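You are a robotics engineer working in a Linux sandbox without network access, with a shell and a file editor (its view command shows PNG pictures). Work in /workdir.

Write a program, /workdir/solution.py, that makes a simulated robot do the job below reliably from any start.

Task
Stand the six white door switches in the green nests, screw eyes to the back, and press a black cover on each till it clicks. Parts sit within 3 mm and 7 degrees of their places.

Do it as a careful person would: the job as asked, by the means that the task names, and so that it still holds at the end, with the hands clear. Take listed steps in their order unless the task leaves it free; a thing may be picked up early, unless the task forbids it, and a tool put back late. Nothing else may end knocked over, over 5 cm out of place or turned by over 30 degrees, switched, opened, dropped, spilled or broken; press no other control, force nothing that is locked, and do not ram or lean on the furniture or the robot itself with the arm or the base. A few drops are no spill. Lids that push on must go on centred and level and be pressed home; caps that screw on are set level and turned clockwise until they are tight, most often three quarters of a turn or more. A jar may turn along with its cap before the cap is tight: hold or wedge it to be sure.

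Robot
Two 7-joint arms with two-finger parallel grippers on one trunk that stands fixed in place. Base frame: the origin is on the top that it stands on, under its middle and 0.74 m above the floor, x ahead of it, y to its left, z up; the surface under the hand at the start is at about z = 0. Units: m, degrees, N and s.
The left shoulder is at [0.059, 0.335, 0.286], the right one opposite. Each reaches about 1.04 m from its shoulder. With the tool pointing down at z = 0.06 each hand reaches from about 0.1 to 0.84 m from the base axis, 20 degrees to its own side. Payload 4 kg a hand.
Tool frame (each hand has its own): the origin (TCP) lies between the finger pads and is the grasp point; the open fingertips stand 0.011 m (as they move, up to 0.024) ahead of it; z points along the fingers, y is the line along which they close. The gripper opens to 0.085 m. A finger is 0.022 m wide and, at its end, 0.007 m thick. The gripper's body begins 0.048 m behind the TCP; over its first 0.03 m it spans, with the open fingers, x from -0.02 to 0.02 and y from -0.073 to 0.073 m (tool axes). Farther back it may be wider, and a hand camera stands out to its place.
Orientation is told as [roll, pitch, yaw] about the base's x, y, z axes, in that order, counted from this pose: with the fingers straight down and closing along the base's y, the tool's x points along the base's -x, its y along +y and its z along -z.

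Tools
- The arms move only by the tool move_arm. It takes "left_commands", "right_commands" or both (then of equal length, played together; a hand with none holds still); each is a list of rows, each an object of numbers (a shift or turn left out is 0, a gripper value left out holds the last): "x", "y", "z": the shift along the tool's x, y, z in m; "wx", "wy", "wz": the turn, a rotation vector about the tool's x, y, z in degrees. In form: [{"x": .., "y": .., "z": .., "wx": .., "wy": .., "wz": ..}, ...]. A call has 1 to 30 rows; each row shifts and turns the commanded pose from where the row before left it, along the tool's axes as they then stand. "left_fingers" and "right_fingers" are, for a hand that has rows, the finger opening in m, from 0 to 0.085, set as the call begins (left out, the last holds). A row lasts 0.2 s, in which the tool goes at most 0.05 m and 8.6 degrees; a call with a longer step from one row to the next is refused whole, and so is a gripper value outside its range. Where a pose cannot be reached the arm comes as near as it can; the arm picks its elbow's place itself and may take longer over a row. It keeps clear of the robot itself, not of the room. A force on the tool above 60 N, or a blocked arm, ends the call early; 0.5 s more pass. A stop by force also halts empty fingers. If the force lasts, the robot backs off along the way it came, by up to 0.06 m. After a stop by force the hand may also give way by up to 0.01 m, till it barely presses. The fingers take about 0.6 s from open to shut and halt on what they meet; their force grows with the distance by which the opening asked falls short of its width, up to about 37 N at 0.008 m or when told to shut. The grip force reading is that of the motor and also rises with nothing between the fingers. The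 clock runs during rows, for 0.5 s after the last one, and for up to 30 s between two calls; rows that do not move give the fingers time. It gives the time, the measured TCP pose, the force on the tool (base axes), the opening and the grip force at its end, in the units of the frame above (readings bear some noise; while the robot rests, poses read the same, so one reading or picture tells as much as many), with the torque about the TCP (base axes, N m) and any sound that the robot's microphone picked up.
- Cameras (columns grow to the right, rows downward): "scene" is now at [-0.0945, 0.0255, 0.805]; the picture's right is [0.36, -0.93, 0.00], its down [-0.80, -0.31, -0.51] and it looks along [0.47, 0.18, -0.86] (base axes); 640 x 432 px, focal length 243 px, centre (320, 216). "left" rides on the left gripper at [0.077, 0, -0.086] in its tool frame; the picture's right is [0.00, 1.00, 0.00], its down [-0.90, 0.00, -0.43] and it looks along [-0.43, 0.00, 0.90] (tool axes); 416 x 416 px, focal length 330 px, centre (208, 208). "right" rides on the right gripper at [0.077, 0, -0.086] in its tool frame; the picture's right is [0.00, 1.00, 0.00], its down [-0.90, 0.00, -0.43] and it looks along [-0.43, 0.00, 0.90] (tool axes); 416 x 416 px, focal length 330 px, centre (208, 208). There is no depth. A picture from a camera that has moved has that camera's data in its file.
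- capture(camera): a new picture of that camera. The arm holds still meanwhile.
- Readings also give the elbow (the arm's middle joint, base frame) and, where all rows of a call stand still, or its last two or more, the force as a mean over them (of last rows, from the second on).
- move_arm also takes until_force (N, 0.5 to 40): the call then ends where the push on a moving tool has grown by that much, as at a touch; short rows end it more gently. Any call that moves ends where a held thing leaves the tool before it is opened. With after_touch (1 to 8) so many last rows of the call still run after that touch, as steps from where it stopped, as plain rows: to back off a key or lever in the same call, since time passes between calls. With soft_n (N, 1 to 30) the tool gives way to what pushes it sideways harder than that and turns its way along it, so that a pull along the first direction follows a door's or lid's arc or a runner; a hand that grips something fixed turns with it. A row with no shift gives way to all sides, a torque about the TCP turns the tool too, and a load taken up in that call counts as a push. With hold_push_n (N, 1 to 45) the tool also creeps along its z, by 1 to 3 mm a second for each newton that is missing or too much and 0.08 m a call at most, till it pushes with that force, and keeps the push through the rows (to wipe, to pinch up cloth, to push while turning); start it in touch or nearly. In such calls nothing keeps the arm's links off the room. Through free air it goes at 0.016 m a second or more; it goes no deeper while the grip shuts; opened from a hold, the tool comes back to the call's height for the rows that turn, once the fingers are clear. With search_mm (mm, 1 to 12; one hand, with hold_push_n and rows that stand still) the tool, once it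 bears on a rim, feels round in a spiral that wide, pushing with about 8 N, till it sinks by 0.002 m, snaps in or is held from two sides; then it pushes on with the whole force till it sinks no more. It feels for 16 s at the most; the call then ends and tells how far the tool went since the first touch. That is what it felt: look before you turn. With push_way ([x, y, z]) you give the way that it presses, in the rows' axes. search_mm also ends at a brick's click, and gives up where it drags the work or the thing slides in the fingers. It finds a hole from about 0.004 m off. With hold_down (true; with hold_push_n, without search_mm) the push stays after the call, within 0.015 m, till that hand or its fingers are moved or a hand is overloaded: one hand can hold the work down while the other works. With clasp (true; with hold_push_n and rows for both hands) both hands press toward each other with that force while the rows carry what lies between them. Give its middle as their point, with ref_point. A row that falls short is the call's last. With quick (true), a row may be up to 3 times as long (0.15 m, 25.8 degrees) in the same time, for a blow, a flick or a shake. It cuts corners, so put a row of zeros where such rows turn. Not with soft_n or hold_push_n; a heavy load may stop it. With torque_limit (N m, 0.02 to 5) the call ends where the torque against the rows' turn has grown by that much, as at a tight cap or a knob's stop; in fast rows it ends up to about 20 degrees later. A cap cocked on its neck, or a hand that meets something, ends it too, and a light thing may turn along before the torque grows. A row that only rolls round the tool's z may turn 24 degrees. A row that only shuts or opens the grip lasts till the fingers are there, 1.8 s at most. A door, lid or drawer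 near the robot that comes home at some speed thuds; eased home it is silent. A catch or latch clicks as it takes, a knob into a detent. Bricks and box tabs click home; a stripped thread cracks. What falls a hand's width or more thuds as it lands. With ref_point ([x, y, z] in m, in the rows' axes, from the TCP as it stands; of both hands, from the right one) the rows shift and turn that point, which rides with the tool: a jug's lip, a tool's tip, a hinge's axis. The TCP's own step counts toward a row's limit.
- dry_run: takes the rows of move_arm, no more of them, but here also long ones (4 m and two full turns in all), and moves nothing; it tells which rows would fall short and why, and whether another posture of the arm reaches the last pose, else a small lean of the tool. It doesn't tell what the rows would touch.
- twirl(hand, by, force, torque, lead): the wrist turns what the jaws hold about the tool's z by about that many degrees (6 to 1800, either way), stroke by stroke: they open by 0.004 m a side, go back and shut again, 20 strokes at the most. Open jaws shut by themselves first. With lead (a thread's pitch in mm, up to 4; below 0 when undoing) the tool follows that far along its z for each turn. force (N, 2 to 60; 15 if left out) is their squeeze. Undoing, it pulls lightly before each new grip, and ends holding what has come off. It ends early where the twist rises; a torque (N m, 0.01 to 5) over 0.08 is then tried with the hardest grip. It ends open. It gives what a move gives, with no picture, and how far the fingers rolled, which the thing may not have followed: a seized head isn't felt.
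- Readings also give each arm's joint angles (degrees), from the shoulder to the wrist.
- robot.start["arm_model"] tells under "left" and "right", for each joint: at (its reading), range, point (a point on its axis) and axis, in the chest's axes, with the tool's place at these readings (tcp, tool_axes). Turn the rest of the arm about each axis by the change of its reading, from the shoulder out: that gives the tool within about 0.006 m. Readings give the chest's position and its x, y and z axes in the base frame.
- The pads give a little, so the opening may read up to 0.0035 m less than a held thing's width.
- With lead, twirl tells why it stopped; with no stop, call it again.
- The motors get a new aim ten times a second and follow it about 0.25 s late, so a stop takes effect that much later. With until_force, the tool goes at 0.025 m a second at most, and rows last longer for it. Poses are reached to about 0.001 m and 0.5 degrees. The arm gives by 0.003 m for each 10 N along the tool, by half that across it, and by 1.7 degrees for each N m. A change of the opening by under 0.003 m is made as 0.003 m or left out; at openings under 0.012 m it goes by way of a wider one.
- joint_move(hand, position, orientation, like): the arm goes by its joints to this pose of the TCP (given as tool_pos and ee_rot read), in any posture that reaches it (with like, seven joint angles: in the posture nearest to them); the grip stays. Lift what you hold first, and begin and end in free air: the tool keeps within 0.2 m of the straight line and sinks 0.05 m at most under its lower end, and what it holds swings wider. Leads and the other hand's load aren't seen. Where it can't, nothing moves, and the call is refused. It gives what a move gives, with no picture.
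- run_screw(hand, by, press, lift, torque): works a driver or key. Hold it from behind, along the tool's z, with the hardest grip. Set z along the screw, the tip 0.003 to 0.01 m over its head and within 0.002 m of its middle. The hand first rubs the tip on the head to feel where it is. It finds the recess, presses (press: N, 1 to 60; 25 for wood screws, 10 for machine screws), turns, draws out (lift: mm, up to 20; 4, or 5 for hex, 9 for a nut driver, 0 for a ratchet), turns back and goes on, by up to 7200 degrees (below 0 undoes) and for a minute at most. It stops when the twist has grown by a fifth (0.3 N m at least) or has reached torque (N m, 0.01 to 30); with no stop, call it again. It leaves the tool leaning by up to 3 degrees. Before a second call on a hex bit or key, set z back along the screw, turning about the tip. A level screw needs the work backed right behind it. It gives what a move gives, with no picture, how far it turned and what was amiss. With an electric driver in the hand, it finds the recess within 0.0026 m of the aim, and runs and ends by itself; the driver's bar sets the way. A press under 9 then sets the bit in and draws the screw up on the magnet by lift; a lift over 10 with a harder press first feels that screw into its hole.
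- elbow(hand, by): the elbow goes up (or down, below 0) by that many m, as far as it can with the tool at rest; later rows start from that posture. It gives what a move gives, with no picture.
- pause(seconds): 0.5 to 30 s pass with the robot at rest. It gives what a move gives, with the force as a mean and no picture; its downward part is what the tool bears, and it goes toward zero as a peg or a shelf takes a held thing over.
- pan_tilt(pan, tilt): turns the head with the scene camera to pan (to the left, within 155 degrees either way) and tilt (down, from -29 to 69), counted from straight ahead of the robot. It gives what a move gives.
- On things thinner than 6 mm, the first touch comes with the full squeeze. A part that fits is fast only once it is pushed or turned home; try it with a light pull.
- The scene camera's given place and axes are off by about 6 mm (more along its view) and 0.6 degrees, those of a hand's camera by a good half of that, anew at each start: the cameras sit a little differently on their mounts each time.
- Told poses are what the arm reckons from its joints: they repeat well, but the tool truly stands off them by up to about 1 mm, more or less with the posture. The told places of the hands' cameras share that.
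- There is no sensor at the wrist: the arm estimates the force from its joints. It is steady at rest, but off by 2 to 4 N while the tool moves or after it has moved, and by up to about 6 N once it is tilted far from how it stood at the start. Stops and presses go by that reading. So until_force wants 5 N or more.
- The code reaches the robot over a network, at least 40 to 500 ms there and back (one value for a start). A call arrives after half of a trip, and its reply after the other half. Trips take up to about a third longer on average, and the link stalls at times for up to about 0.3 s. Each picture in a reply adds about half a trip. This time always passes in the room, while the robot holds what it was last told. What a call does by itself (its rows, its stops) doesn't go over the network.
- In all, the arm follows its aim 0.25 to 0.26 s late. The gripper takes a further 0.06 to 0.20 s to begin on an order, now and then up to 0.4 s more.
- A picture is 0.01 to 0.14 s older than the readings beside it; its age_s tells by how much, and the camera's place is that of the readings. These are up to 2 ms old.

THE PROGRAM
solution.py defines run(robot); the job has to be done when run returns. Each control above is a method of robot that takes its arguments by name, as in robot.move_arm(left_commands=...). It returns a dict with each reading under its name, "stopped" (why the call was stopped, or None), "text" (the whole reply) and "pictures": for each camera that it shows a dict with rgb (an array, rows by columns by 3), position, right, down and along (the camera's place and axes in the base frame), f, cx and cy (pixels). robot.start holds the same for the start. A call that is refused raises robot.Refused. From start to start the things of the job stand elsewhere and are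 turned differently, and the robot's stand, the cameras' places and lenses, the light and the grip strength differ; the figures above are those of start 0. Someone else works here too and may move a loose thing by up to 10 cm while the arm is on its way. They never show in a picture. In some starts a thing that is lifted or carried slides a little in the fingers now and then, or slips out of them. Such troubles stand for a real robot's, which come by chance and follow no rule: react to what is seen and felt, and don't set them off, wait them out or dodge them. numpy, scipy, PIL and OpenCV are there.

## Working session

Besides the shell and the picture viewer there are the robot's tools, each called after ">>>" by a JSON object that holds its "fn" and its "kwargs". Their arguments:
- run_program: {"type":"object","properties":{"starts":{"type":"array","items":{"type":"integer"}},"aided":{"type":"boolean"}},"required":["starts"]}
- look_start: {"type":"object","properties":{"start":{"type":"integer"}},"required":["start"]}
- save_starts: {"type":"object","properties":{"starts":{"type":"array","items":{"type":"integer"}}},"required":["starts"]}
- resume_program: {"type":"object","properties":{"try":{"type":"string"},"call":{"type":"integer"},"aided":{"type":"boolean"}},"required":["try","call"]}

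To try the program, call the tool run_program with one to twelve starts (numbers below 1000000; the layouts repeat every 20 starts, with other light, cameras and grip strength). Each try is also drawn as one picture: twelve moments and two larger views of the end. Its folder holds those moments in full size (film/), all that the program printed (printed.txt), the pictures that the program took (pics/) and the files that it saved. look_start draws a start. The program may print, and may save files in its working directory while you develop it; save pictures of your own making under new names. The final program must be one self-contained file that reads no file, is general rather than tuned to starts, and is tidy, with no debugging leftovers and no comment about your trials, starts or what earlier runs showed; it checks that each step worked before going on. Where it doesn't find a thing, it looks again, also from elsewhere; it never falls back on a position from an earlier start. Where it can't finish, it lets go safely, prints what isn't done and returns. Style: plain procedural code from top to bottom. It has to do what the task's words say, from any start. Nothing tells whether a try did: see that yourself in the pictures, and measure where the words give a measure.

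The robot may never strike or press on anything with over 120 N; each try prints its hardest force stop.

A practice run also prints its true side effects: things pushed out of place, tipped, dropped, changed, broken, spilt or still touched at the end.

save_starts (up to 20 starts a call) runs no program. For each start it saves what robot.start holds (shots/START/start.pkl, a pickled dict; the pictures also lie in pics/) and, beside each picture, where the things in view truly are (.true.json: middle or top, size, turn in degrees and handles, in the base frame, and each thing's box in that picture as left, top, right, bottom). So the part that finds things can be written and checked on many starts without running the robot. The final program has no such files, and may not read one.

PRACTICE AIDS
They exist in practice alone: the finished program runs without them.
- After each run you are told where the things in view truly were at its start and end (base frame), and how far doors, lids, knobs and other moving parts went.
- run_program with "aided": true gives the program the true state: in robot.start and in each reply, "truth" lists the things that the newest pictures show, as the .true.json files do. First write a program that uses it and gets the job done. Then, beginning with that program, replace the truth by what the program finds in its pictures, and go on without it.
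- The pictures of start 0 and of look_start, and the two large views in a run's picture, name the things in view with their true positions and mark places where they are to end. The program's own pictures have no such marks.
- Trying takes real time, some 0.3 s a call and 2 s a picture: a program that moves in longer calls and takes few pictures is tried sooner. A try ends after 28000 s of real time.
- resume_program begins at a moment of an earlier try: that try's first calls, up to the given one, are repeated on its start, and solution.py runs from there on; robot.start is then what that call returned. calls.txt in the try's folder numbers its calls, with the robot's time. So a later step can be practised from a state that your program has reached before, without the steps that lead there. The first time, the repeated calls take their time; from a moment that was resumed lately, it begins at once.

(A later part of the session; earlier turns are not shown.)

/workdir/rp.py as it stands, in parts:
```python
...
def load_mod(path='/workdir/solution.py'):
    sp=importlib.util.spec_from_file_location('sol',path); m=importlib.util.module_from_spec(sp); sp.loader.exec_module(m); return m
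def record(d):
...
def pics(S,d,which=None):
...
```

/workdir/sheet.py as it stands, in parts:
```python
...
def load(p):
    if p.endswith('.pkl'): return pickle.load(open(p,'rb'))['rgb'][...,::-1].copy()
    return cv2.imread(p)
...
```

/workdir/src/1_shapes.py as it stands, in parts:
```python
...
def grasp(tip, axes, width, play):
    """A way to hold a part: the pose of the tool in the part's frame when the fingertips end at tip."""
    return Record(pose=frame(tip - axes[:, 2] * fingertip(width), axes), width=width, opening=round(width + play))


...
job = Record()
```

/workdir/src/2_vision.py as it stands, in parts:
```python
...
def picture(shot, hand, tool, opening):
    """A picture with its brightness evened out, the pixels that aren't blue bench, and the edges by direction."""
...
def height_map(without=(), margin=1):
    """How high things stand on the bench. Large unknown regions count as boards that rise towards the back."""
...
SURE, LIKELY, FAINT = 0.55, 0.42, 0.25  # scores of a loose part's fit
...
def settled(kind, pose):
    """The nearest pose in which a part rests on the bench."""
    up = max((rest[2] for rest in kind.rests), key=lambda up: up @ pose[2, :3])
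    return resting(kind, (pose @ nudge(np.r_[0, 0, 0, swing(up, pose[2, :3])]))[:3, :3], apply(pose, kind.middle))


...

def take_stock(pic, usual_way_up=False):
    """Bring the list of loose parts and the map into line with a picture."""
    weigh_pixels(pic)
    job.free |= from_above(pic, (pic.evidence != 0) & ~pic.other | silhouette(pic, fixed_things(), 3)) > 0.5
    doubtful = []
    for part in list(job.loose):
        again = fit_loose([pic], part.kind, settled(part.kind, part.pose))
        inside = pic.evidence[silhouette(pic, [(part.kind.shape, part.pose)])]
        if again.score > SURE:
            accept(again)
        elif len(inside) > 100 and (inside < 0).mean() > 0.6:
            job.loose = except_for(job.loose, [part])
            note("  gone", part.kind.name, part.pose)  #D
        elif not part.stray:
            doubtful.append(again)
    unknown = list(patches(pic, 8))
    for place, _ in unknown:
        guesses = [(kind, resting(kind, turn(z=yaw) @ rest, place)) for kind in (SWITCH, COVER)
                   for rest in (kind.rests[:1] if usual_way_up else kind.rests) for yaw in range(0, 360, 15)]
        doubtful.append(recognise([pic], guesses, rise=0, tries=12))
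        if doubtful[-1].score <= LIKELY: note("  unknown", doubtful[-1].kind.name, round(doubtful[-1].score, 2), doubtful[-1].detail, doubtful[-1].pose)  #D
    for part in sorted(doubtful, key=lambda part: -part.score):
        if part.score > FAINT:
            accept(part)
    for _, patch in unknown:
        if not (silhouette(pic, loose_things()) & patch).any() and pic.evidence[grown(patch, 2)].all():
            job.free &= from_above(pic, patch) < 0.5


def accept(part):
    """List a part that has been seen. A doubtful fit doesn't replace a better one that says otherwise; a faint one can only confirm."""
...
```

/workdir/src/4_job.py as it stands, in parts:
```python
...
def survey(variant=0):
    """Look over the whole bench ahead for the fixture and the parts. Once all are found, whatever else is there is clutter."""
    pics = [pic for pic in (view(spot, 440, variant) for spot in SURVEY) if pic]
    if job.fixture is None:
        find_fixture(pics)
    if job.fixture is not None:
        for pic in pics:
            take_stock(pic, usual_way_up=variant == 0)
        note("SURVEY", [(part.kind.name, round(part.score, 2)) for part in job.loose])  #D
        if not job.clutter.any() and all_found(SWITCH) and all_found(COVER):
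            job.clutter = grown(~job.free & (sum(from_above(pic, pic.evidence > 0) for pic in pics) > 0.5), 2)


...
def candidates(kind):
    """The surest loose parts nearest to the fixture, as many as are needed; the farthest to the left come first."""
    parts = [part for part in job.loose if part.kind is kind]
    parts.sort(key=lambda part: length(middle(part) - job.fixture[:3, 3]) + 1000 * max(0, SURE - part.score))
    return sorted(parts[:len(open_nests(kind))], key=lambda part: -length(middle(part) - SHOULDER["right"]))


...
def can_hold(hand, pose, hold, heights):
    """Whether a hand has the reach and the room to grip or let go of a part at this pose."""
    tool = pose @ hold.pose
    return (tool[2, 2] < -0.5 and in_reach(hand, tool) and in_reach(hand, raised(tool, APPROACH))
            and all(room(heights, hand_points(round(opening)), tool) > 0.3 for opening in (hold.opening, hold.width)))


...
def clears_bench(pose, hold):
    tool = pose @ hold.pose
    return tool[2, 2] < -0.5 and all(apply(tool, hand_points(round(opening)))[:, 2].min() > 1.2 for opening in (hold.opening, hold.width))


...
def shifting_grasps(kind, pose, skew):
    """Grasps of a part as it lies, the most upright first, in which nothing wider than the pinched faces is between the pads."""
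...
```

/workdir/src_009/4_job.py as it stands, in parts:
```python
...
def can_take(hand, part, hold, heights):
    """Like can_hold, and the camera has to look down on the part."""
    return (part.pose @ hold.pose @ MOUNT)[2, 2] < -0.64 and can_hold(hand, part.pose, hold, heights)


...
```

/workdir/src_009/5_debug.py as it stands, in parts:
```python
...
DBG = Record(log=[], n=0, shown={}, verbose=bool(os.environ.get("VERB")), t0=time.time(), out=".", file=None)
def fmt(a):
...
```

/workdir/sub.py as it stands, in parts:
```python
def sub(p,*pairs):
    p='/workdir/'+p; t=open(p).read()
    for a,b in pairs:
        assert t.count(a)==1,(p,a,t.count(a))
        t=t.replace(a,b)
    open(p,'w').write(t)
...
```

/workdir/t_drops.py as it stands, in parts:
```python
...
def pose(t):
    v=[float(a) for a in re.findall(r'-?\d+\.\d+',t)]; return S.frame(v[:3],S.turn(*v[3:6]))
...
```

```bash
cd /workdir && tail -c +29001 src/4_job.py; cat src/5_debug.py; cat build.py
```

```text
# ---- debug
import pickle, time, traceback, os
DBG = Record(log=[], n=0, shown={}, verbose=bool(os.environ.get("VERB")), t0=time.time(), out=".", file=None)


def fmt(a):
    if isinstance(a, np.ndarray) and a.shape == (4, 4):
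        R = a[:3, :3] @ DOWN if a[2, 2] < -0.3 and False else a[:3, :3]
        return "<%.1f %.1f %.1f|%.1f %.1f %.1f>" % (*a[:3, 3], *Rotation.from_matrix(R).as_euler("xyz", degrees=True))
    if isinstance(a, (list, tuple)):
        return "[" + " ".join(map(fmt, a)) + "]"
    if isinstance(a, np.ndarray):
        return "(" + " ".join("%g" % v for v in a.ravel()) + ")"
    return str(a)


def note(*a, quiet=False):
    if quiet: return
    line_ = "%3d %4d/%3d " % (DBG.n, time.time() - DBG.t0, time.process_time()) + " ".join(map(fmt, a))
    if DBG.file: DBG.file.write(line_ + "\n"); DBG.file.flush()
    if DBG.verbose: print(line_)


def show(pic, shape, pose, blockers):
    if getattr(DBG, "pic", None) is not pic:
        DBG.pic = pic
        DBG.im = cv2.resize((255 * np.clip(pic.rgb[..., ::-1] / 255, 0, 1) ** 0.7).astype(np.uint8), None, fx=2, fy=2, interpolation=cv2.INTER_CUBIC)
    i = visible(pic, shape, pose, blockers)
    for u, v in (project(pic, apply(inv(pic.camera) @ pose, shape.points[i])) + 0.5) * 2:
        DBG.im[int(v), int(u)] = (0, 255, 255) if shape is FIXTURE else (0, 0, 255)
    cv2.imwrite(f"{DBG.out}/fit_{getattr(pic, 'n', 0):03d}.jpg", DBG.im, [cv2.IMWRITE_JPEG_QUALITY, 92])


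class Recorder:
    def __init__(self, robot):
        self.robot, self.start, self.Refused = robot, robot.start, robot.Refused
        self.f = open("record.pkl", "wb")
        self.dump("start", {}, robot.start)

    def dump(self, name, kw, reply):
        r = {k: v for k, v in reply.items() if k != "pictures"}
        r["pictures"] = {c: {**p, "rgb": cv2.imencode(".png", p["rgb"])[1]} for c, p in reply.get("pictures", {}).items()}
        pickle.dump((name, kw, r), self.f); self.f.flush()

    def __getattr__(self, name):
        def call(**kw):
            reply = getattr(self.robot, name)(**kw)
            DBG.n += 1
            self.dump(name, kw, reply)
            return reply
        return call


_picture = picture


def picture(*a):
    pic = _picture(*a)
    pic.n = DBG.n
    return pic


class Stop(Exception): pass


_run = run


def run(robot):
    try: _run(robot)
    except Stop: print("stopped early")


def debug_begin(robot):
    DBG.n = 0
    DBG.file = open(f"{DBG.out}/log.txt", "w")
    return robot if getattr(robot, "replay", False) is True else Recorder(robot)
import sys,glob,re
final=len(sys.argv)>1 and sys.argv[1]=='final'
files=sorted(glob.glob('/workdir/src/[1-4]_*.py'))+([] if final else ['/workdir/src/5_debug.py']+['/workdir/src/'+a for a in sys.argv[1:]])
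t=''.join(open(f).read() for f in files)
if final: t=''.join(l for l in t.splitlines(True) if not l.rstrip().endswith('#D'))
open(sys.argv[2] if final and len(sys.argv)>2 else '/workdir/solution.py','w').write(t)
print(len(t.splitlines()),'lines')
```

```bash
cd /workdir && cat t_sur.py rp.py sub.py t_state.py t_plan.py lg.sh; ls runs | tr '\n' ' '
```

```text
# the first survey, replayed from records
from rp import *
import glob,time
from multiprocessing import Pool
def one(d):
    S=load_mod(); S.show=lambda *a:None; rec=record(d)
    first=int(next(l for l in open(d+'/log.txt') if ' PLAN ' in l).split()[0])
    P=[p for n,p in pics(S,d,range(first)).items() if p.opening>80][:6]
    vars(S.job).update(fixture=None,fitted=[[] for _ in range(6)],loose=[],free=np.zeros(S.MAP_SIZE,bool),clutter=np.zeros(S.MAP_SIZE,bool))
    it=iter(P); S.view=lambda *a:next(it,None); L=[]; S.note=lambda *a,**k:L.append(a)
    t=time.time(); S.survey()
    sc={k.name:sorted((round(float(p.score),2) for p in S.job.loose if p.kind is k)) for k in (S.SWITCH,S.COVER)}
    unk=sorted((float(a[2]) for a in L if a[0]=='  unknown'),reverse=True)[:2]
    odd=[(p.kind.name,round(float(p.score),2),S.middle(p).round()) for p in S.job.loose if p.score<0.62 or len(sc[p.kind.name])>6 and S.length(S.middle(p)-S.job.fixture[:3,3])>300]
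    im=np.dstack([S.job.free*120,S.job.clutter*0,S.job.clutter*200]).astype(np.uint8); im[...,1]=np.clip(S.height_map()*4,0,255)*S.job.free
    return '%s n %d %d min %.2f %.2f unk %s clutter %d %.0fs %s'%(d[5:],len(sc['switch']),len(sc['cover']),sc['switch'][0],sc['cover'][0],unk,S.job.clutter.any(),time.time()-t,S.fmt(odd)),np.rot90(im[250:850,130:530])[:,::-1]
if __name__=='__main__':
    ds=sorted(sum((glob.glob(a) for a in sys.argv[1:]),[]))
    R=Pool(2).map(one,ds,1)
    for r in R: print(r[0])
    ims=[r[1] for r in R[-6:]]; cv2.imwrite('v/a.png',np.vstack([np.hstack(ims[:3]),np.hstack(ims[3:])]))
import pickle,sys,os,re,importlib.util,numpy as np,cv2
def load_mod(path='/workdir/solution.py'):
    sp=importlib.util.spec_from_file_location('sol',path); m=importlib.util.module_from_spec(sp); sp.loader.exec_module(m); return m
def record(d):
    out=[]
    with open(d+'/record.pkl','rb') as f:
        while True:
            try: n,k,r=pickle.load(f)
            except Exception: break
            for p in r['pictures'].values(): p['rgb']=cv2.imdecode(p['rgb'],1)
            out.append((n,k,r))
    return out
class End(BaseException): pass
class Replay:
    replay=True
    class Refused(Exception): pass
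    def __init__(s,rec,stop=None): s.rec=rec; s.i=0; s.start=rec[0][2]; s.stop=stop or len(rec)-1
    def __getattr__(s,name):
        def call(**kw):
            s.i+=1; s.mod.DBG.n=s.i
            if s.i>s.stop or s.rec[s.i][0]!=name: raise End(f'{s.i} {name}')
            return s.rec[s.i][2]
        return call
def replay(d,stop=None,mod=None,verbose=False):
    S=load_mod(mod or d+'/solution.py'); R=Replay(record(d),stop); R.mod=S
    os.makedirs('/tmp/rp',exist_ok=True); S.DBG.out='/tmp/rp'; S.DBG.verbose=verbose
    try: S.run(R)
    except End as e: print('replay ended',e)
    return S
def mounts(S,d):
    m={}
    for l in open(d+'/log.txt'):
        g=re.match(r'.* calibrate (\w+) \S+ \((.*)\)',l)
        if g: m.setdefault(g[1],[]).append(np.array(g[2].split(),float))
    return {h:S.MOUNT@S.nudge(np.mean(m[h][-2:],0)) if h in m else S.MOUNT for h in S.SIDE}
def pics(S,d,which=None):
    S.job.mount=mounts(S,d); S.job.held=None; out={}
    class Rb:
        def capture(s,camera): return s.r
    S.job.robot=Rb()
    for i,(n,k,r) in enumerate(record(d)):
        if 'left_tool_pos' in r: S.job.reading=r
        if n=='capture' and (which is None or i in which):
            S.job.robot.r=r; S.DBG.n=i; out[i]=S.capture(k['camera'])
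    return out
def sub(p,*pairs):
    p='/workdir/'+p; t=open(p).read()
    for a,b in pairs:
        assert t.count(a)==1,(p,a,t.count(a))
        t=t.replace(a,b)
    open(p,'w').write(t)
def between(p,a,b,new):
    p='/workdir/'+p; t=open(p).read(); i=t.index(a); j=t.index(b,i+1) if b else len(t)
    open(p,'w').write(t[:i]+new+t[j:])
from rp import *
import copy
d=sys.argv[1]; O=replay(d,int(sys.argv[2]))
j=dict(vars(O.job)); j.pop('robot')
def plain(p): return dict(kind=p.kind.name,pose=p.pose,score=getattr(p,'score',1))
j['loose']=[plain(p) for p in j['loose']]; j['fitted']=[[plain(p) for p in f] for f in j['fitted']]; j['held']=None
pickle.dump(j,open('/tmp/state_%s_%s.pkl'%(d.split('/')[-1],sys.argv[2]),'wb'))
from rp import *
import time
from itertools import islice
def load_state(S,f):
    j=pickle.load(open(f,'rb')); vars(S.job).update(j)
    conv=lambda p:S.Record(kind=getattr(S,p['kind'].upper()),pose=p['pose'],score=p['score'],seen=None,stray=False)
    S.job.loose=[conv(p) for p in j['loose']]; S.job.fitted=[[conv(p) for p in f] for f in j['fitted']]
if __name__=='__main__':
  for f in sys.argv[1:]:
    S=load_mod(); load_state(S,f); kind=S.COVER; print(f)
    an=S.height_map(without=[p[0] for p in S.job.fitted if p])
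    for part in S.candidates(kind):
        h=S.height_map(without=[part])
        for pl in (S.fitting_plans,S.shifting_plans):
            t=time.time(); r=list(islice(pl(part,h,an),30))
            print(' ',S.fmt(part.pose),pl.__name__,len(r),round(time.time()-t,1),*([r[0].hand,r[0].grasp.width,r[0].grasp.opening,S.fmt(part.pose@r[0].grasp.pose),S.fmt(r[0].target)] if r else []))
#!/bin/bash
grep -E "PLAN|DROP|STRAY|GRASP FAILED|NEST LOST|SLID|NOT SEATED|not there|gone|no view|park failed|ADOPTED|${2:-xxxx}" runs/$1/log.txt | grep -vE "PLAN \w+ \w+ nest [0-9]" | sed -E 's/ tool <[^>]*>//; s/ \[[0-9.]+ [0-9.]+ [0-9.]+\]//g; s/\.[0-9]([ |>])/\1/g; s/^ *([0-9]+) +[0-9]+\/ *[0-9]+/\1/; s/nest None part //' | cut -c1-${3:-150}
002_start0 003_start0 004_start0 005_start0 006_start0 006_start1 006_start2 007_start2 007_start3 007_start4 007_start5 007_start6 007_start7 008_start10 008_start11 008_start12 008_start13 008_start14 008_start15 008_start2 008_start4 008_start6 008_start7 008_start8 008_start9 009_start16 009_start17 009_start18 009_start19 009_start21 009_start27 009_start28 009_start29 009_start31 009_start33 009_start34 009_start35 010_start100 010_start102 010_start105 010_start107 010_start109 010_start111 010_start114 010_start117 011_start120 011_start123 011_start126 011_start128 011_start133 011_start136 012_start120 013_start120 
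```

View /workdir/v/a.png

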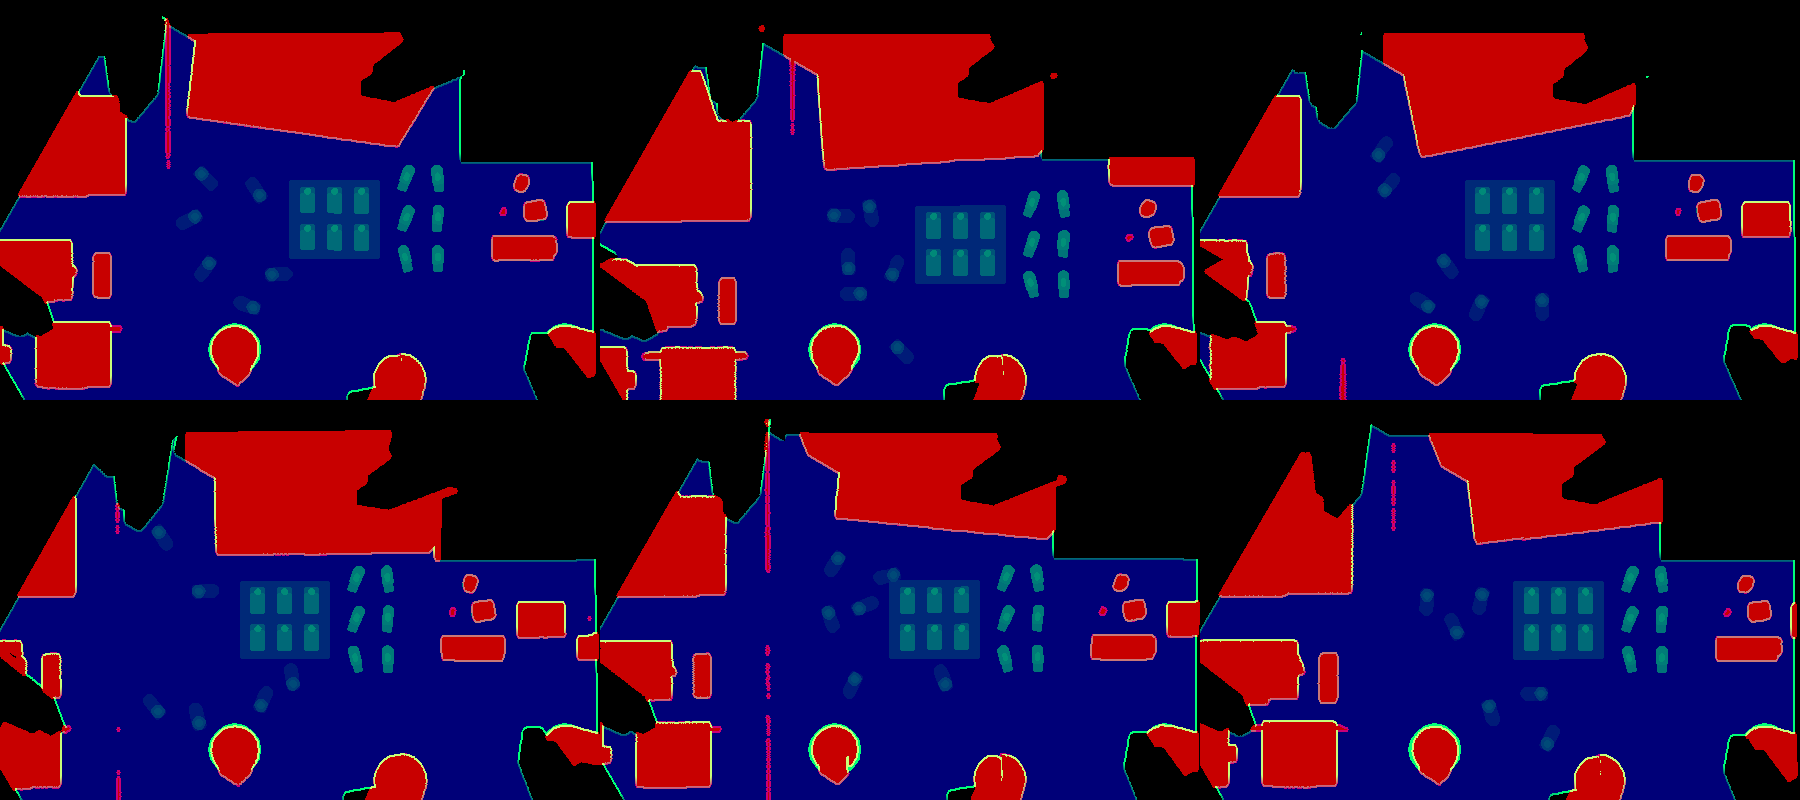

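```bash
cd /workdir && export OMP_NUM_THREADS=1 && cat > t_sur1.py <<'E'
from rp import *
for d in sys.argv[1:]:
    S=load_mod(); rec=record(d); S.DBG.out='/tmp/rp'
    first=int(next(l for l in open(d+'/log.txt') if ' PLAN ' in l).split()[0])
    P=[p for n,p in pics(S,d,range(first)).items() if p.opening>80]
    print(d,[p.n for p in P])
    vars(S.job).update(fixture=None,fitted=[[] for _ in range(6)],loose=[],free=np.zeros(S.MAP_SIZE,bool),clutter=np.zeros(S.MAP_SIZE,bool))
    it=iter(P); S.view=lambda *a:next(it,None); S.DBG.verbose=True
    S.survey()
E
python3 t_sur1.py runs/009_start16 runs/009_start19 | grep -v cover | cut -c1-200; grep -m14 "see switch" runs/009_start16/log.txt | cut -c1-150
```

```text
runs/009_start16 [10, 11, 14, 17, 20, 23, 26]
 26    2/  2 nest pattern 0.85 <315.0 79.0 0.0|0.0 0.0 0.0>
 26    2/  2 fixture 0.91 <316.1 80.3 0.5|0.0 -0.0 -0.0>
 26    2/  3   unknown switch 0.27 [0.45 [0.76 0.99 0.47] -0.1] <205.8 536.3 3.1|0.0 43.0 176.8>
 26    3/  4   unknown switch 0.19 [0.36 [0.59 0.9 0.42] -0.0] <379.5 501.8 3.1|-0.0 43.0 96.8>
 26    3/  4   unknown switch 0.27 [0.45 [0.76 0.99 0.47] -0.1] <205.9 536.3 3.1|0.0 43.0 176.8>
 26    4/  5   unknown switch 0.17 [0.35 [0.54 0.92 0.43] -0.0] <378.6 503.3 3.1|0.0 43.0 96.2>
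 26    5/  5   unknown switch 0.15 [0.34 [0.64 1.0 0.59] 0.1] <179.4 539.2 3.1|0.0 43.0 18.9>
 26    5/  6   unknown switch 0.12 [0.44 [0.6 0.32 0.09] -0.1] <225.4 408.5 3.1|0.0 43.0 -177.0>
 26   10/ 11   see switch 0.78 [0.85 [0.84 1.0 0.0] -0.1] <226.0 -66.2 3.1|0.0 43.0 13.4>
 26   10/ 11   see switch 0.77 [0.82 [0.85 0.99 0.0] -0.1] <306.7 -58.5 3.1|0.0 43.0 -19.8>
 26   10/ 11   see switch 0.73 [0.8 [0.85 0.97 0.02] -0.0] <387.0 -58.5 3.1|0.0 43.0 -19.4>
 26   11/ 11   see switch 0.78 [0.8 [0.82 0.99 0.0] -0.0] <226.9 -66.4 3.1|0.0 43.0 14.0>
 26   12/ 13   see switch 0.77 [0.8 [0.9 0.95 0.0] -0.0] <306.9 -57.0 3.1|-0.0 43.0 -19.8>
 26   12/ 13   see switch 0.83 [0.78 [0.95 0.99 0.0] -0.1] <226.3 -64.8 3.1|0.0 43.0 13.5>
 26   13/ 13   unknown switch 0.38 [0.54 [0.62 0.83 0.01] -0.1] <411.5 -68.6 3.1|0.0 43.0 148.4>
 26   14/ 15   unknown switch 0.28 [0.42 [0.64 0.67 0.01] -0.2] <370.6 -280.7 3.1|0.0 43.0 -25.9>
 26   14/ 15   unknown switch 0.31 [0.45 [0.62 0.85 0.12] 0.0] <330.6 -328.6 3.1|0.0 43.0 76.2>
 26   15/ 16   see switch 0.84 [0.76 [1.0 0.97 0.0] -0.0] <306.2 -124.9 3.1|0.0 43.0 -4.0>
 26   15/ 16   see switch 0.83 [0.77 [0.97 0.97 0.0] 0.0] <226.1 -125.9 3.1|-0.0 43.0 0.7>
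runs/009_start19 [10, 11, 14, 35, 44, 47, 50]
 50    2/ 18 nest pattern 0.85 <315.0 131.0 0.0|0.0 0.0 0.0>
 50    2/ 19 fixture 0.89 <316.3 130.3 0.2|-0.0 0.0 0.2>
 50    2/ 19   unknown switch 0.22 [0.41 [0.66 0.99 0.47] -0.1] <204.3 585.5 3.1|0.0 43.0 172.8>
 50    3/ 19   unknown switch 0.29 [0.38 [0.6 0.86 0.09] -0.1] <375.6 551.2 3.1|0.0 43.0 94.4>
 50    3/ 20   unknown switch 0.22 [0.42 [0.64 0.99 0.47] -0.1] <204.7 587.2 3.1|0.0 43.0 176.5>
 50    4/ 21   unknown switch 0.3 [0.38 [0.61 0.86 0.08] -0.0] <375.7 551.1 3.1|-0.0 43.0 94.7>
 50   11/ 27   see switch 0.88 [0.85 [0.95 1.0 0.0] -0.0] <226.7 -16.5 3.1|-0.0 43.0 15.1>
 50   11/ 27   see switch 0.76 [0.77 [0.87 1.0 0.0] -0.1] <307.0 -7.9 3.1|-0.0 43.0 -20.0>
 50   11/ 27   see switch 0.74 [0.76 [0.84 1.0 0.0] -0.1] <306.4 -75.8 3.1|-0.0 43.0 -3.6>
 50   11/ 28   see switch 0.88 [0.79 [0.93 0.99 0.0] -0.1] <227.0 -15.5 3.1|-0.0 43.0 13.4>
 50   11/ 28   see switch 0.76 [0.75 [0.89 0.96 0.0] -0.1] <307.5 -7.4 3.1|-0.0 43.0 -19.3>
 50   11/ 28   see switch 0.74 [0.76 [0.9 0.93 0.0] -0.1] <307.0 -75.2 3.1|-0.0 43.0 -3.5>
 50   13/ 30   see switch 0.74 [0.77 [0.88 0.96 0.0] -0.1] <226.8 -76.7 3.1|0.0 43.0 1.0>
 50   13/ 30   see switch 0.88 [0.73 [0.86 0.97 0.0] -0.0] <226.9 -14.8 3.1|-0.0 43.0 13.5>
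 50   13/ 30   see switch 0.78 [0.78 [0.93 0.95 0.0] -0.0] <307.4 -6.9 3.1|-0.0 43.0 -19.4>
 50   13/ 30   see switch 0.81 [0.73 [0.97 0.98 0.0] -0.0] <306.8 -74.6 3.1|0.0 43.0 -4.4>
 50   13/ 30   see switch 0.82 [0.78 [0.93 1.0 0.0] -0.0] <226.6 -75.9 3.1|0.0 43.0 -0.1>
 50   14/ 31   unknown switch 0.42 [0.49 [0.67 0.97 0.09] 0.0] <331.1 -277.9 3.1|-0.0 43.0 73.6>
 50   15/ 32   unknown switch 0.0 [0.74 0.0] <387.4 -6.7 3.1|0.0 43.0 -19.3>
 50   15/ 32   see switch 0.81 [0.77 [0.97 0.96 0.0] 0.0] <386.6 -77.1 3.1|0.0 43.0 6.6>
 26   89/ 11   see switch 0.71 [0.85 0.85 1.0 0.09 (120 213 246)] <226.0 -66.2 3.1|-0.4 43.1 12.6>
 26   92/ 12   see switch 0.73 [0.82 0.85 0.99 0.04 (104 140 214)] <306.7 -58.6 3.0|-0.6 42.6 -20.2>
 26   94/ 13   see switch 0.68 [0.79 0.84 0.98 0.07 (87 110 206)] <387.0 -58.4 3.0|-0.2 42.8 -20.0>
 26   95/ 13   see switch 0.72 [0.79 0.82 0.99 0.0 (95 123 192)] <227.0 -66.5 3.0|-0.5 42.7 13.5>
 26   97/ 14   see switch 0.73 [0.8 0.9 0.95 0.03 (89 169 225)] <307.1 -57.1 2.9|-0.3 42.3 -20.2>
 26   98/ 14   see switch 0.81 [0.78 0.95 0.99 0.03 (107 189 214)] <226.5 -64.7 2.8|0.1 42.3 13.6>
 26  109/ 17   see switch 0.8 [0.75 1.0 0.97 0.05 (87 188 211)] <306.1 -124.9 3.1|0.1 43.0 -4.1>
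 26  110/ 17   see switch 0.78 [0.76 0.97 0.98 0.05 (97 185 208)] <226.0 -126.1 3.1|-0.4 42.8 0.5>
 26  110/ 17   see switch 0.75 [0.8 0.88 1.0 0.04 (97 144 213)] <387.0 -57.0 3.0|-0.2 42.5 -20.3>
 26  110/ 17   see switch 0.73 [0.81 0.91 1.0 0.1 (132 196 236)] <307.0 -57.1 2.9|0.1 42.2 -19.6>
 26  110/ 17   see switch 0.71 [0.81 0.91 1.0 0.14 (143 232 259)] <226.2 -64.7 2.9|0.3 42.6 13.6>
 26  110/ 17   see switch 0.75 [0.82 0.9 1.0 0.08 (111 174 215)] <306.0 -124.9 3.1|0.4 42.9 -3.1>
 26  111/ 17   see switch 0.73 [0.83 0.94 1.0 0.15 (157 221 252)] <226.0 -126.0 3.1|0.3 42.8 1.1>
 26  112/ 18   see switch 0.8 [0.82 0.96 1.0 0.08 (108 138 200)] <386.2 -127.5 3.0|-0.6 42.6 5.3>
```

```bash
cd /workdir && export OMP_NUM_THREADS=1 && python3 - <<'E'
from sub import *
sub('src/2_vision.py',
('''def take_stock(pic, usual_way_up=False):
    """Bring the list of loose parts and the map into line with a picture."""''','''def take_stock(pic, strict=False):
    """Bring the list of loose parts and the map into line with a picture. If strict, only sure parts the usual way up count."""'''),
("kind.rests[:1] if usual_way_up else kind.rests","kind.rests[:1] if strict else kind.rests"),
("        if part.score > FAINT:\n            accept(part)\n    for _, patch","        if part.score > (SURE if strict else FAINT):\n            accept(part)\n    for _, patch"))
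sub('src/4_job.py',("usual_way_up=variant == 0","strict=variant == 0"))
sub('t_sur.py',("    P=[p for n,p in pics(S,d,range(first)).items() if p.opening>80][:6]","    A=pics(S,d,range(first)); P=[p for n,p in A.items() if p.opening>80 and n+1 not in A][:6]"))
E
python3 build.py; python3 t_sur.py 'runs/009*' 'runs/010*' 'runs/011*' 'runs/008*'; cat t_sp.py t_sp2.py; ls /tmp/state_*
```

```text
1501 lines
008_start10 n 6 6 min 0.78 0.68 unk [0.32, 0.27] clutter 1 10s []
008_start11 n 6 6 min 0.81 0.70 unk [0.4, 0.35] clutter 1 12s []
008_start12 n 6 6 min 0.78 0.71 unk [0.33, 0.26] clutter 1 12s []
008_start13 n 6 6 min 0.76 0.76 unk [0.37, 0.36] clutter 1 14s []
008_start14 n 6 6 min 0.78 0.78 unk [0.38, 0.35] clutter 1 13s []
008_start15 n 6 6 min 0.76 0.73 unk [0.37, 0.35] clutter 1 13s []
008_start2 n 6 6 min 0.77 0.72 unk [0.38, 0.35] clutter 1 15s []
008_start4 n 6 6 min 0.76 0.75 unk [0.38, 0.34] clutter 1 14s []
008_start6 n 6 6 min 0.72 0.68 unk [0.39, 0.39] clutter 1 15s []
008_start7 n 6 6 min 0.77 0.77 unk [0.39, 0.33] clutter 1 14s []
008_start8 n 6 6 min 0.73 0.73 unk [0.34, 0.33] clutter 1 13s []
008_start9 n 6 6 min 0.76 0.70 unk [0.4, 0.31] clutter 1 14s []
009_start16 n 6 6 min 0.79 0.76 unk [0.4, 0.38] clutter 1 14s []
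009_start17 n 6 6 min 0.79 0.75 unk [0.4, 0.31] clutter 1 15s []
009_start18 n 6 6 min 0.78 0.75 unk [0.35, 0.34] clutter 1 17s []
009_start19 n 6 6 min 0.76 0.77 unk [0.42, 0.34] clutter 1 14s []
009_start21 n 6 6 min 0.76 0.71 unk [0.37, 0.34] clutter 1 12s []
009_start27 n 6 6 min 0.77 0.76 unk [0.34, 0.29] clutter 1 11s []
009_start28 n 6 6 min 0.75 0.76 unk [0.4, 0.39] clutter 1 16s []
009_start29 n 6 6 min 0.80 0.71 unk [0.4, 0.27] clutter 1 14s []
009_start31 n 6 6 min 0.74 0.66 unk [0.4, 0.37] clutter 1 15s []
009_start33 n 6 6 min 0.74 0.71 unk [0.41, 0.37] clutter 1 15s []
009_start34 n 6 6 min 0.81 0.77 unk [0.38, 0.3] clutter 1 10s []
009_start35 n 6 6 min 0.79 0.73 unk [0.39, 0.36] clutter 1 12s []
010_start100 n 6 6 min 0.78 0.71 unk [0.37, 0.34] clutter 1 14s []
010_start102 n 6 6 min 0.75 0.72 unk [0.39, 0.38] clutter 1 14s []
010_start105 n 6 6 min 0.77 0.67 unk [0.38, 0.36] clutter 1 14s []
010_start107 n 6 6 min 0.75 0.76 unk [0.38, 0.34] clutter 1 16s []
010_start109 n 6 6 min 0.80 0.68 unk [0.35, 0.27] clutter 1 10s []
010_start111 n 6 6 min 0.77 0.73 unk [0.38, 0.38] clutter 1 14s []
010_start114 n 6 6 min 0.81 0.77 unk [0.38, 0.29] clutter 1 13s []
010_start117 n 6 6 min 0.76 0.75 unk [0.38, 0.3] clutter 1 10s []
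011_start120 n 6 6 min 0.77 0.70 unk [0.35, 0.32] clutter 1 14s []
011_start123 n 6 6 min 0.71 0.61 unk [0.29, 0.25] clutter 1 11s [[cover 0.61 (235 303 6)]]
011_start126 n 6 6 min 0.71 0.74 unk [0.4, 0.37] clutter 1 12s []
011_start128 n 6 6 min 0.77 0.70 unk [0.39, 0.34] clutter 1 11s []
011_start133 n 6 6 min 0.74 0.72 unk [0.34, 0.32] clutter 1 14s []
011_start136 n 6 6 min 0.78 0.75 unk [0.42, 0.41] clutter 1 15s []
from rp import *
import time
from itertools import islice
from multiprocessing import Pool
ST=[s for s in pickle.load(open('/tmp/strays.pkl','rb')) if s['score']>0.25]
seen=[];U=[]
for s in ST:
    if not any(o['d']==s['d'] and np.linalg.norm(o['pose'][:3,3]-s['pose'][:3,3])<6 for o in U): U.append(s)
def one(s):
    S=load_mod(); lv=s['lv']; kind=getattr(S,s['kind'].upper())
    part=S.Record(kind=kind,pose=s['pose'],score=1,stray=True)
    vars(S.job).update(fixture=s['fixture'],loose=[part],free=np.ones(S.MAP_SIZE,bool),parked=set(),fitted=[[S.Record(kind=q,pose=S.NESTS[i]@q.seat) for q in (S.SWITCH,S.COVER)[:lv[i]]] for i in range(6)])
    S.job.free[:,:200]=False; S.job.free[:,400:]=False
    an=S.height_map(without=[p[0] for p in S.job.fitted if p and kind is S.COVER]); h=S.height_map([part],0)
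    txt='%s %d %s %s'%(s['d'][-3:],s['k'],s['kind'],S.fmt(S.inv(s['fixture'])@s['pose']))
    txt+=' ok %s'%[sum(S.clears_bench(part.pose,g) and any(S.can_take(hd,part,g,h) for hd in S.SIDE) for g in S.shifting_grasps(part,k)) for k in S.SKEWS]
    for pl in (S.fitting_plans,S.shifting_plans):
        t=time.time(); r=list(islice(pl(part,h,an),30))
        txt+=' | %d %.0fs'%(len(r),time.time()-t)
        if r: txt+=' %s w%.0f o%d tool %s'%(r[0].hand,r[0].grasp.width,r[0].grasp.opening,(part.pose@r[0].grasp.pose)[2,:3].round(2))+(' up %s'%r[0].target[2,:3].round(2) if r[0].nest is None else '')
    return txt
if __name__=='__main__':
    for t in Pool(2).map(one,U,1): print(t)
from t_sp import *
def two(s):
    S=load_mod(); lv=s['lv']; kind=getattr(S,s['kind'].upper())
    part=S.Record(kind=kind,pose=s['pose'],score=1,stray=True)
    vars(S.job).update(fixture=s['fixture'],loose=[part],free=np.ones(S.MAP_SIZE,bool),parked=set(),fitted=[[S.Record(kind=q,pose=S.NESTS[i]@q.seat) for q in (S.SWITCH,S.COVER)[:lv[i]]] for i in range(6)])
    h=S.height_map([part],0)
    txt='%s %d %s %s %s'%(s['d'][-3:],s['k'],s['kind'],S.fmt(S.inv(s['fixture'])@s['pose']),lv)
    R=[]
    for g in S.shifting_grasps(part):
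        t=part.pose@g.pose
        if t[2,2]<-.5:
            r=min(S.room(h,S.hand_points(round(o)),t) for o in (g.opening,g.width))
            R.append((round(r,1),g.width,g.opening,round((t@S.MOUNT)[2,2],2),[hd for hd in S.SIDE if S.in_reach(hd,t)],t[2,:3].round(2).tolist()))
    R.sort(key=lambda r:-r[0])
    return txt+''.join('\n    '+S.fmt(r) for r in R[:4])
if __name__=='__main__':
    for t in Pool(2).map(two,[U[i] for i in (1,4,6,8,10,12)],1): print(t)
/tmp/state_008_start11_269.pkl
/tmp/state_008_start13_278.pkl
/tmp/state_008_start14_241.pkl
/tmp/state_008_start15_261.pkl
/tmp/state_008_start7_270.pkl
/tmp/state_008_start9_266.pkl
/tmp/state_011_start120_391.pkl
/tmp/state_011_start123_235.pkl
```

```bash
cd /workdir && export OMP_NUM_THREADS=1 && cat > t_plan.py <<'E'
from rp import *
import time
from itertools import islice
from multiprocessing import Pool
def load_state(S,f):
    j=pickle.load(open(f,'rb')); j.setdefault('clutter',np.zeros(S.MAP_SIZE,bool)); vars(S.job).update(j)
    conv=lambda p,l:S.Record(kind=getattr(S,p['kind'].upper()),pose=S.settled(getattr(S,p['kind'].upper()),p['pose']) if l else p['pose'],score=p['score'],seen=None,stray=False)
    S.job.loose=[conv(p,1) for p in j['loose']]; S.job.fitted=[[conv(p,0) for p in f] for f in j['fitted']]
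def one(f):
    S=load_mod(); load_state(S,f); out=[f+' '+str([len(p) for p in S.job.fitted])]
    for kind in (S.SWITCH,S.COVER):
      an=S.height_map(without=[p[0] for p in S.job.fitted if p and kind is S.COVER])
      for part in S.candidates(kind):
        for pl,m in ((S.fitting_plans,1),(S.shifting_plans,0)):
            h=S.height_map([part],m)
            t=time.time(); r=list(islice(pl(part,h,an),5))
            out.append(' '.join(map(str,[' ',kind.name,S.fmt(part.pose),pl.__name__[:3],len(r),round(time.time()-t,1),*([r[0].hand,r[0].grasp.width,r[0].grasp.opening,(part.pose@r[0].grasp.pose)[2,2].round(2),S.fmt(r[0].target),(r[0].target@r[0].grasp.pose)[2,2].round(2)] if r else [])])))
            if r: break
    return '\n'.join(out)
if __name__=='__main__':
    for t in Pool(2).map(one,sys.argv[1:],1): print(t)
E
python3 t_plan.py /tmp/state_*
```

```text
/tmp/state_008_start11_269.pkl [2, 2, 2, 2, 1, 1]
  cover <214.0 106.0 0.0|0.0 0.0 110.9> fit 0 0.1
  cover <214.0 106.0 0.0|0.0 0.0 110.9> shi 5 0.8 right 49.5 64 -1.0 <198.3 160.3 2.0|0.0 0.0 0.0> -1.0
/tmp/state_008_start13_278.pkl [2, 2, 2, 2, 1, 1]
  cover <408.1 224.0 0.0|0.0 0.0 101.6> fit 0 0.1
  cover <408.1 224.0 0.0|0.0 0.0 101.6> shi 5 0.7 right 49.5 64 -1.0 <198.3 129.6 2.0|0.0 0.0 0.0> -1.0
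/tmp/state_008_start14_241.pkl [2, 2, 2, 1, 1, 1]
  cover <417.8 180.8 0.0|0.0 0.0 -64.9> fit 0 0.1
  cover <417.8 180.8 0.0|0.0 0.0 -64.9> shi 5 0.7 right 22.4 37 -1.0 <198.4 79.8 2.0|0.0 0.0 0.0> -1.0
  cover <423.9 108.5 0.0|0.0 0.0 -91.5> fit 0 0.0
  cover <423.9 108.5 0.0|0.0 0.0 -91.5> shi 5 0.4 right 49.5 64 -1.0 <198.4 79.8 2.0|0.0 0.0 0.0> -1.0
/tmp/state_008_start15_261.pkl [2, 2, 2, 2, 1, 1]
  cover <427.8 99.0 0.0|0.0 0.0 -87.3> fit 5 0.1 right 22.4 29 -1.0 <287.9 129.9 32.5|-0.2 0.1 -0.2> -1.0
/tmp/state_008_start7_270.pkl [2, 2, 2, 2, 1, 1]
  cover <173.1 174.0 0.0|0.0 0.0 -109.2> fit 0 0.1
  cover <173.1 174.0 0.0|0.0 0.0 -109.2> shi 5 0.4 right 49.5 64 -1.0 <148.8 80.2 2.0|0.0 0.0 0.0> -1.0
/tmp/state_008_start9_266.pkl [2, 2, 2, 2, 1, 1]
  cover <217.0 11.0 0.0|0.0 0.0 67.4> fit 0 0.0
  cover <217.0 11.0 0.0|0.0 0.0 67.4> shi 5 0.4 right 49.5 64 -1.0 <198.2 80.7 2.0|0.0 0.0 0.0> -1.0
/tmp/state_011_start120_391.pkl [2, 2, 2, 1, 1, 1]
  cover <221.2 390.3 0.0|0.0 0.0 145.1> fit 0 0.0
  cover <221.2 390.3 0.0|0.0 0.0 145.1> shi 5 0.4 right 49.5 64 -0.97 <199.2 130.4 2.0|0.0 0.0 0.0> -0.97
  cover <149.6 306.1 0.0|0.0 0.0 70.8> fit 0 0.0
  cover <149.6 306.1 0.0|0.0 0.0 70.8> shi 5 0.3 right 49.5 64 -0.97 <199.2 130.4 2.0|0.0 0.0 0.0> -0.97
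  cover <196.2 224.2 15.1|180.0 18.0 11.0> fit 0 0.0
  cover <196.2 224.2 15.1|180.0 18.0 11.0> shi 5 0.7 right 22.4 37 -0.64 <193.2 130.4 22.9|0.0 58.0 0.0> -0.59
/tmp/state_011_start123_235.pkl [1, 1, 1, 0, 1, 0]
  switch <144.5 123.3 10.9|-95.0 0.0 -0.6> fit 0 0.0
  switch <144.5 123.3 10.9|-95.0 0.0 -0.6> shi 5 1.4 right 43.8 59 -1.0 <157.8 66.8 12.9|-95.0 0.0 45.0> -1.0
  switch <145.2 -25.6 10.9|-95.0 0.0 -0.4> fit 0 0.0
  switch <145.2 -25.6 10.9|-95.0 0.0 -0.4> shi 5 0.9 right 43.8 59 -1.0 <157.9 36.8 12.9|-95.0 0.0 45.0> -1.0
  cover <236.9 303.6 0.0|0.0 0.0 1.9> fit 5 0.1 right 22.4 37 -1.0 <313.3 134.3 33.7|0.0 -0.2 0.0> -1.0
  cover <333.3 258.5 0.0|0.0 0.0 -168.5> fit 5 0.0 right 22.4 37 -1.0 <313.3 134.3 33.7|0.0 -0.2 0.0> -1.0
  cover <171.7 294.6 0.0|0.0 0.0 90.6> fit 5 0.0 right 22.4 37 -0.98 <313.3 134.3 33.7|0.0 -0.2 0.0> -0.98
  cover <223.4 210.5 0.0|0.0 0.0 -22.5> fit 5 0.0 right 22.4 37 -1.0 <313.3 134.3 33.7|0.0 -0.2 0.0> -1.0
```

```bash
cd /workdir && export OMP_NUM_THREADS=1 && python3 - <<'E'
from sub import *
sub('t_sp.py',("parked=set(),","parked=set(),clutter=np.zeros(S.MAP_SIZE,bool),"),
("[sum(S.clears_bench(part.pose,g) and any(S.can_take(hd,part,g,h) for hd in S.SIDE) for g in S.shifting_grasps(part,k)) for k in S.SKEWS]","[sum(any(S.can_hold(hd,part.pose,g,h) for hd in S.SIDE) for g in S.shifting_grasps(kind,part.pose,k)) for k in S.SKEWS]"),
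("an),30))","an),3))"))
E
timeout 550 python3 t_sp.py | cut -c1-230; cat src/x_drop.py
```

```text
100 2 switch <-42.0 -36.9 31.0|-80.1 3.2 -124.7> ok [172, 165, 208, 188, 170, 144, 152] | 0 0s | 3 1s right w44 o59 tool [ 0.5   0.06 -0.86] up [-0.09  0.    1.  ]
102 0 cover <17.1 32.7 27.7|135.2 -24.2 -56.0> ok [0, 0, 0, 3, 4, 11, 12] | 0 0s | 3 2s left w22 o37 tool [ 0.    0.57 -0.82] up [ 0.41  0.64 -0.65]
105 0 switch <-17.8 -122.5 33.8|-172.2 18.6 -123.6> ok [575, 557, 592, 536, 564, 420, 430] | 0 0s | 3 1s left w18 o33 tool [ 0.66 -0.13 -0.74] up [-0.91  0.    0.42]
105 1 switch <-40.1 -31.2 12.4|-0.2 42.9 10.0> ok [104, 114, 100, 95, 102, 37, 47] | 3 0s right w18 o25 tool [-0. -0. -1.] | 3 1s right w18 o33 tool [-0. -0. -1.] up [-0.68  0.    0.73]
105 2 switch <43.2 27.1 15.8|87.0 6.7 -93.5> ok [0, 0, 0, 0, 0, 0, 0] | 0 0s | 0 2s
107 0 switch <-69.8 -14.7 16.9|85.9 1.3 21.6> ok [8, 12, 4, 5, 9, 4, 2] | 0 0s | 3 1s right w44 o59 tool [ 0.67 -0.02 -0.74] up [-0.09  0.    1.  ]
107 1 switch <-14.3 34.0 18.6|50.3 40.0 -10.6> ok [0, 0, 0, 0, 0, 13, 14] | 0 0s | 3 5s right w18 o33 tool [-0.    0.32 -0.95] up [-0.68  0.    0.73]
109 0 cover <-82.3 -6.4 16.2|-146.1 -9.3 69.4> ok [86, 48, 90, 46, 54, 0, 0] | 0 0s | 3 0s right w50 o64 tool [ 0.    0.16 -0.99] up [ 0.   -0.98 -0.17]
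109 2 cover <28.8 28.0 9.5|2.9 -3.2 5.1> ok [0, 0, 0, 0, 0, 0, 0] | 0 0s | 0 3s
111 2 switch <98.5 -51.0 35.7|171.1 20.3 154.8> ok [363, 373, 376, 343, 395, 335, 319] | 0 0s | 3 2s left w23 o30 tool [ 0.47 -0.35 -0.81] up [ 0.    1.   -0.09]
114 2 cover <13.5 14.2 18.6|-67.6 0.1 69.5> ok [0, 0, 0, 0, 0, 0, 0] | 0 0s | 0 2s
117 0 switch <9.3 -63.2 13.7|-0.3 43.0 95.4> ok [9, 24, 2, 8, 10, 7, 8] | 0 0s | 3 1s right w18 o25 tool [-0.  0. -1.] up [-0.68  0.    0.73]
117 1 switch <-39.9 37.0 17.1|60.7 29.9 28.9> ok [0, 0, 0, 0, 0, 2, 2] | 0 0s | 3 4s right w44 o51 tool [ 0.22  0.21 -0.95] up [-0.5   0.76  0.43]


# ---- test: let some parts fall on the way
_fit = fit
INJ = Record(rng=None, count=0)


def fit(plan):
    if INJ.rng is None:
        INJ.rng = np.random.default_rng(int(job.robot.start["pictures"]["scene"]["rgb"].sum()))
        INJ.due = {int(INJ.rng.integers(0, 3)), int(INJ.rng.integers(3, 6)), int(INJ.rng.integers(6, 9)), int(INJ.rng.integers(9, 12))}
    done = sum(map(len, job.fitted))
    if done not in INJ.due:
        return _fit(plan)
    INJ.due.discard(done)
    rng, hand = INJ.rng, plan.hand
    over = rng.random() < 0.5
    clear = cv2.dilate(height_map(), disc(25)) < 1
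    for _ in range(400):
        goal = nudge(np.array([0, 0, 0, *rng.uniform(-35, 35, 2) * (not over), rng.uniform(-70, 70)])) @ plan.target @ inv(job.held.pose)
        goal[:3, 3] = apply(job.fixture, (*rng.uniform(-65, 65, 2), rng.uniform(95, 110)) if over else (*rng.uniform(-200, 200, 2), rng.uniform(90, 130)))
        if (over or clear[tuple(cells(goal[:3, 3])[::-1])] and goal[0, 3] > 130) and in_reach(hand, goal) and travel(hand, goal):
            break
    note("DROP", job.held.kind.name, "fixture" if over else "bench", tool_pose(hand) @ job.held.pose)
    set_fingers(hand, 60)
    set_fingers(hand, 0)
    return False
```

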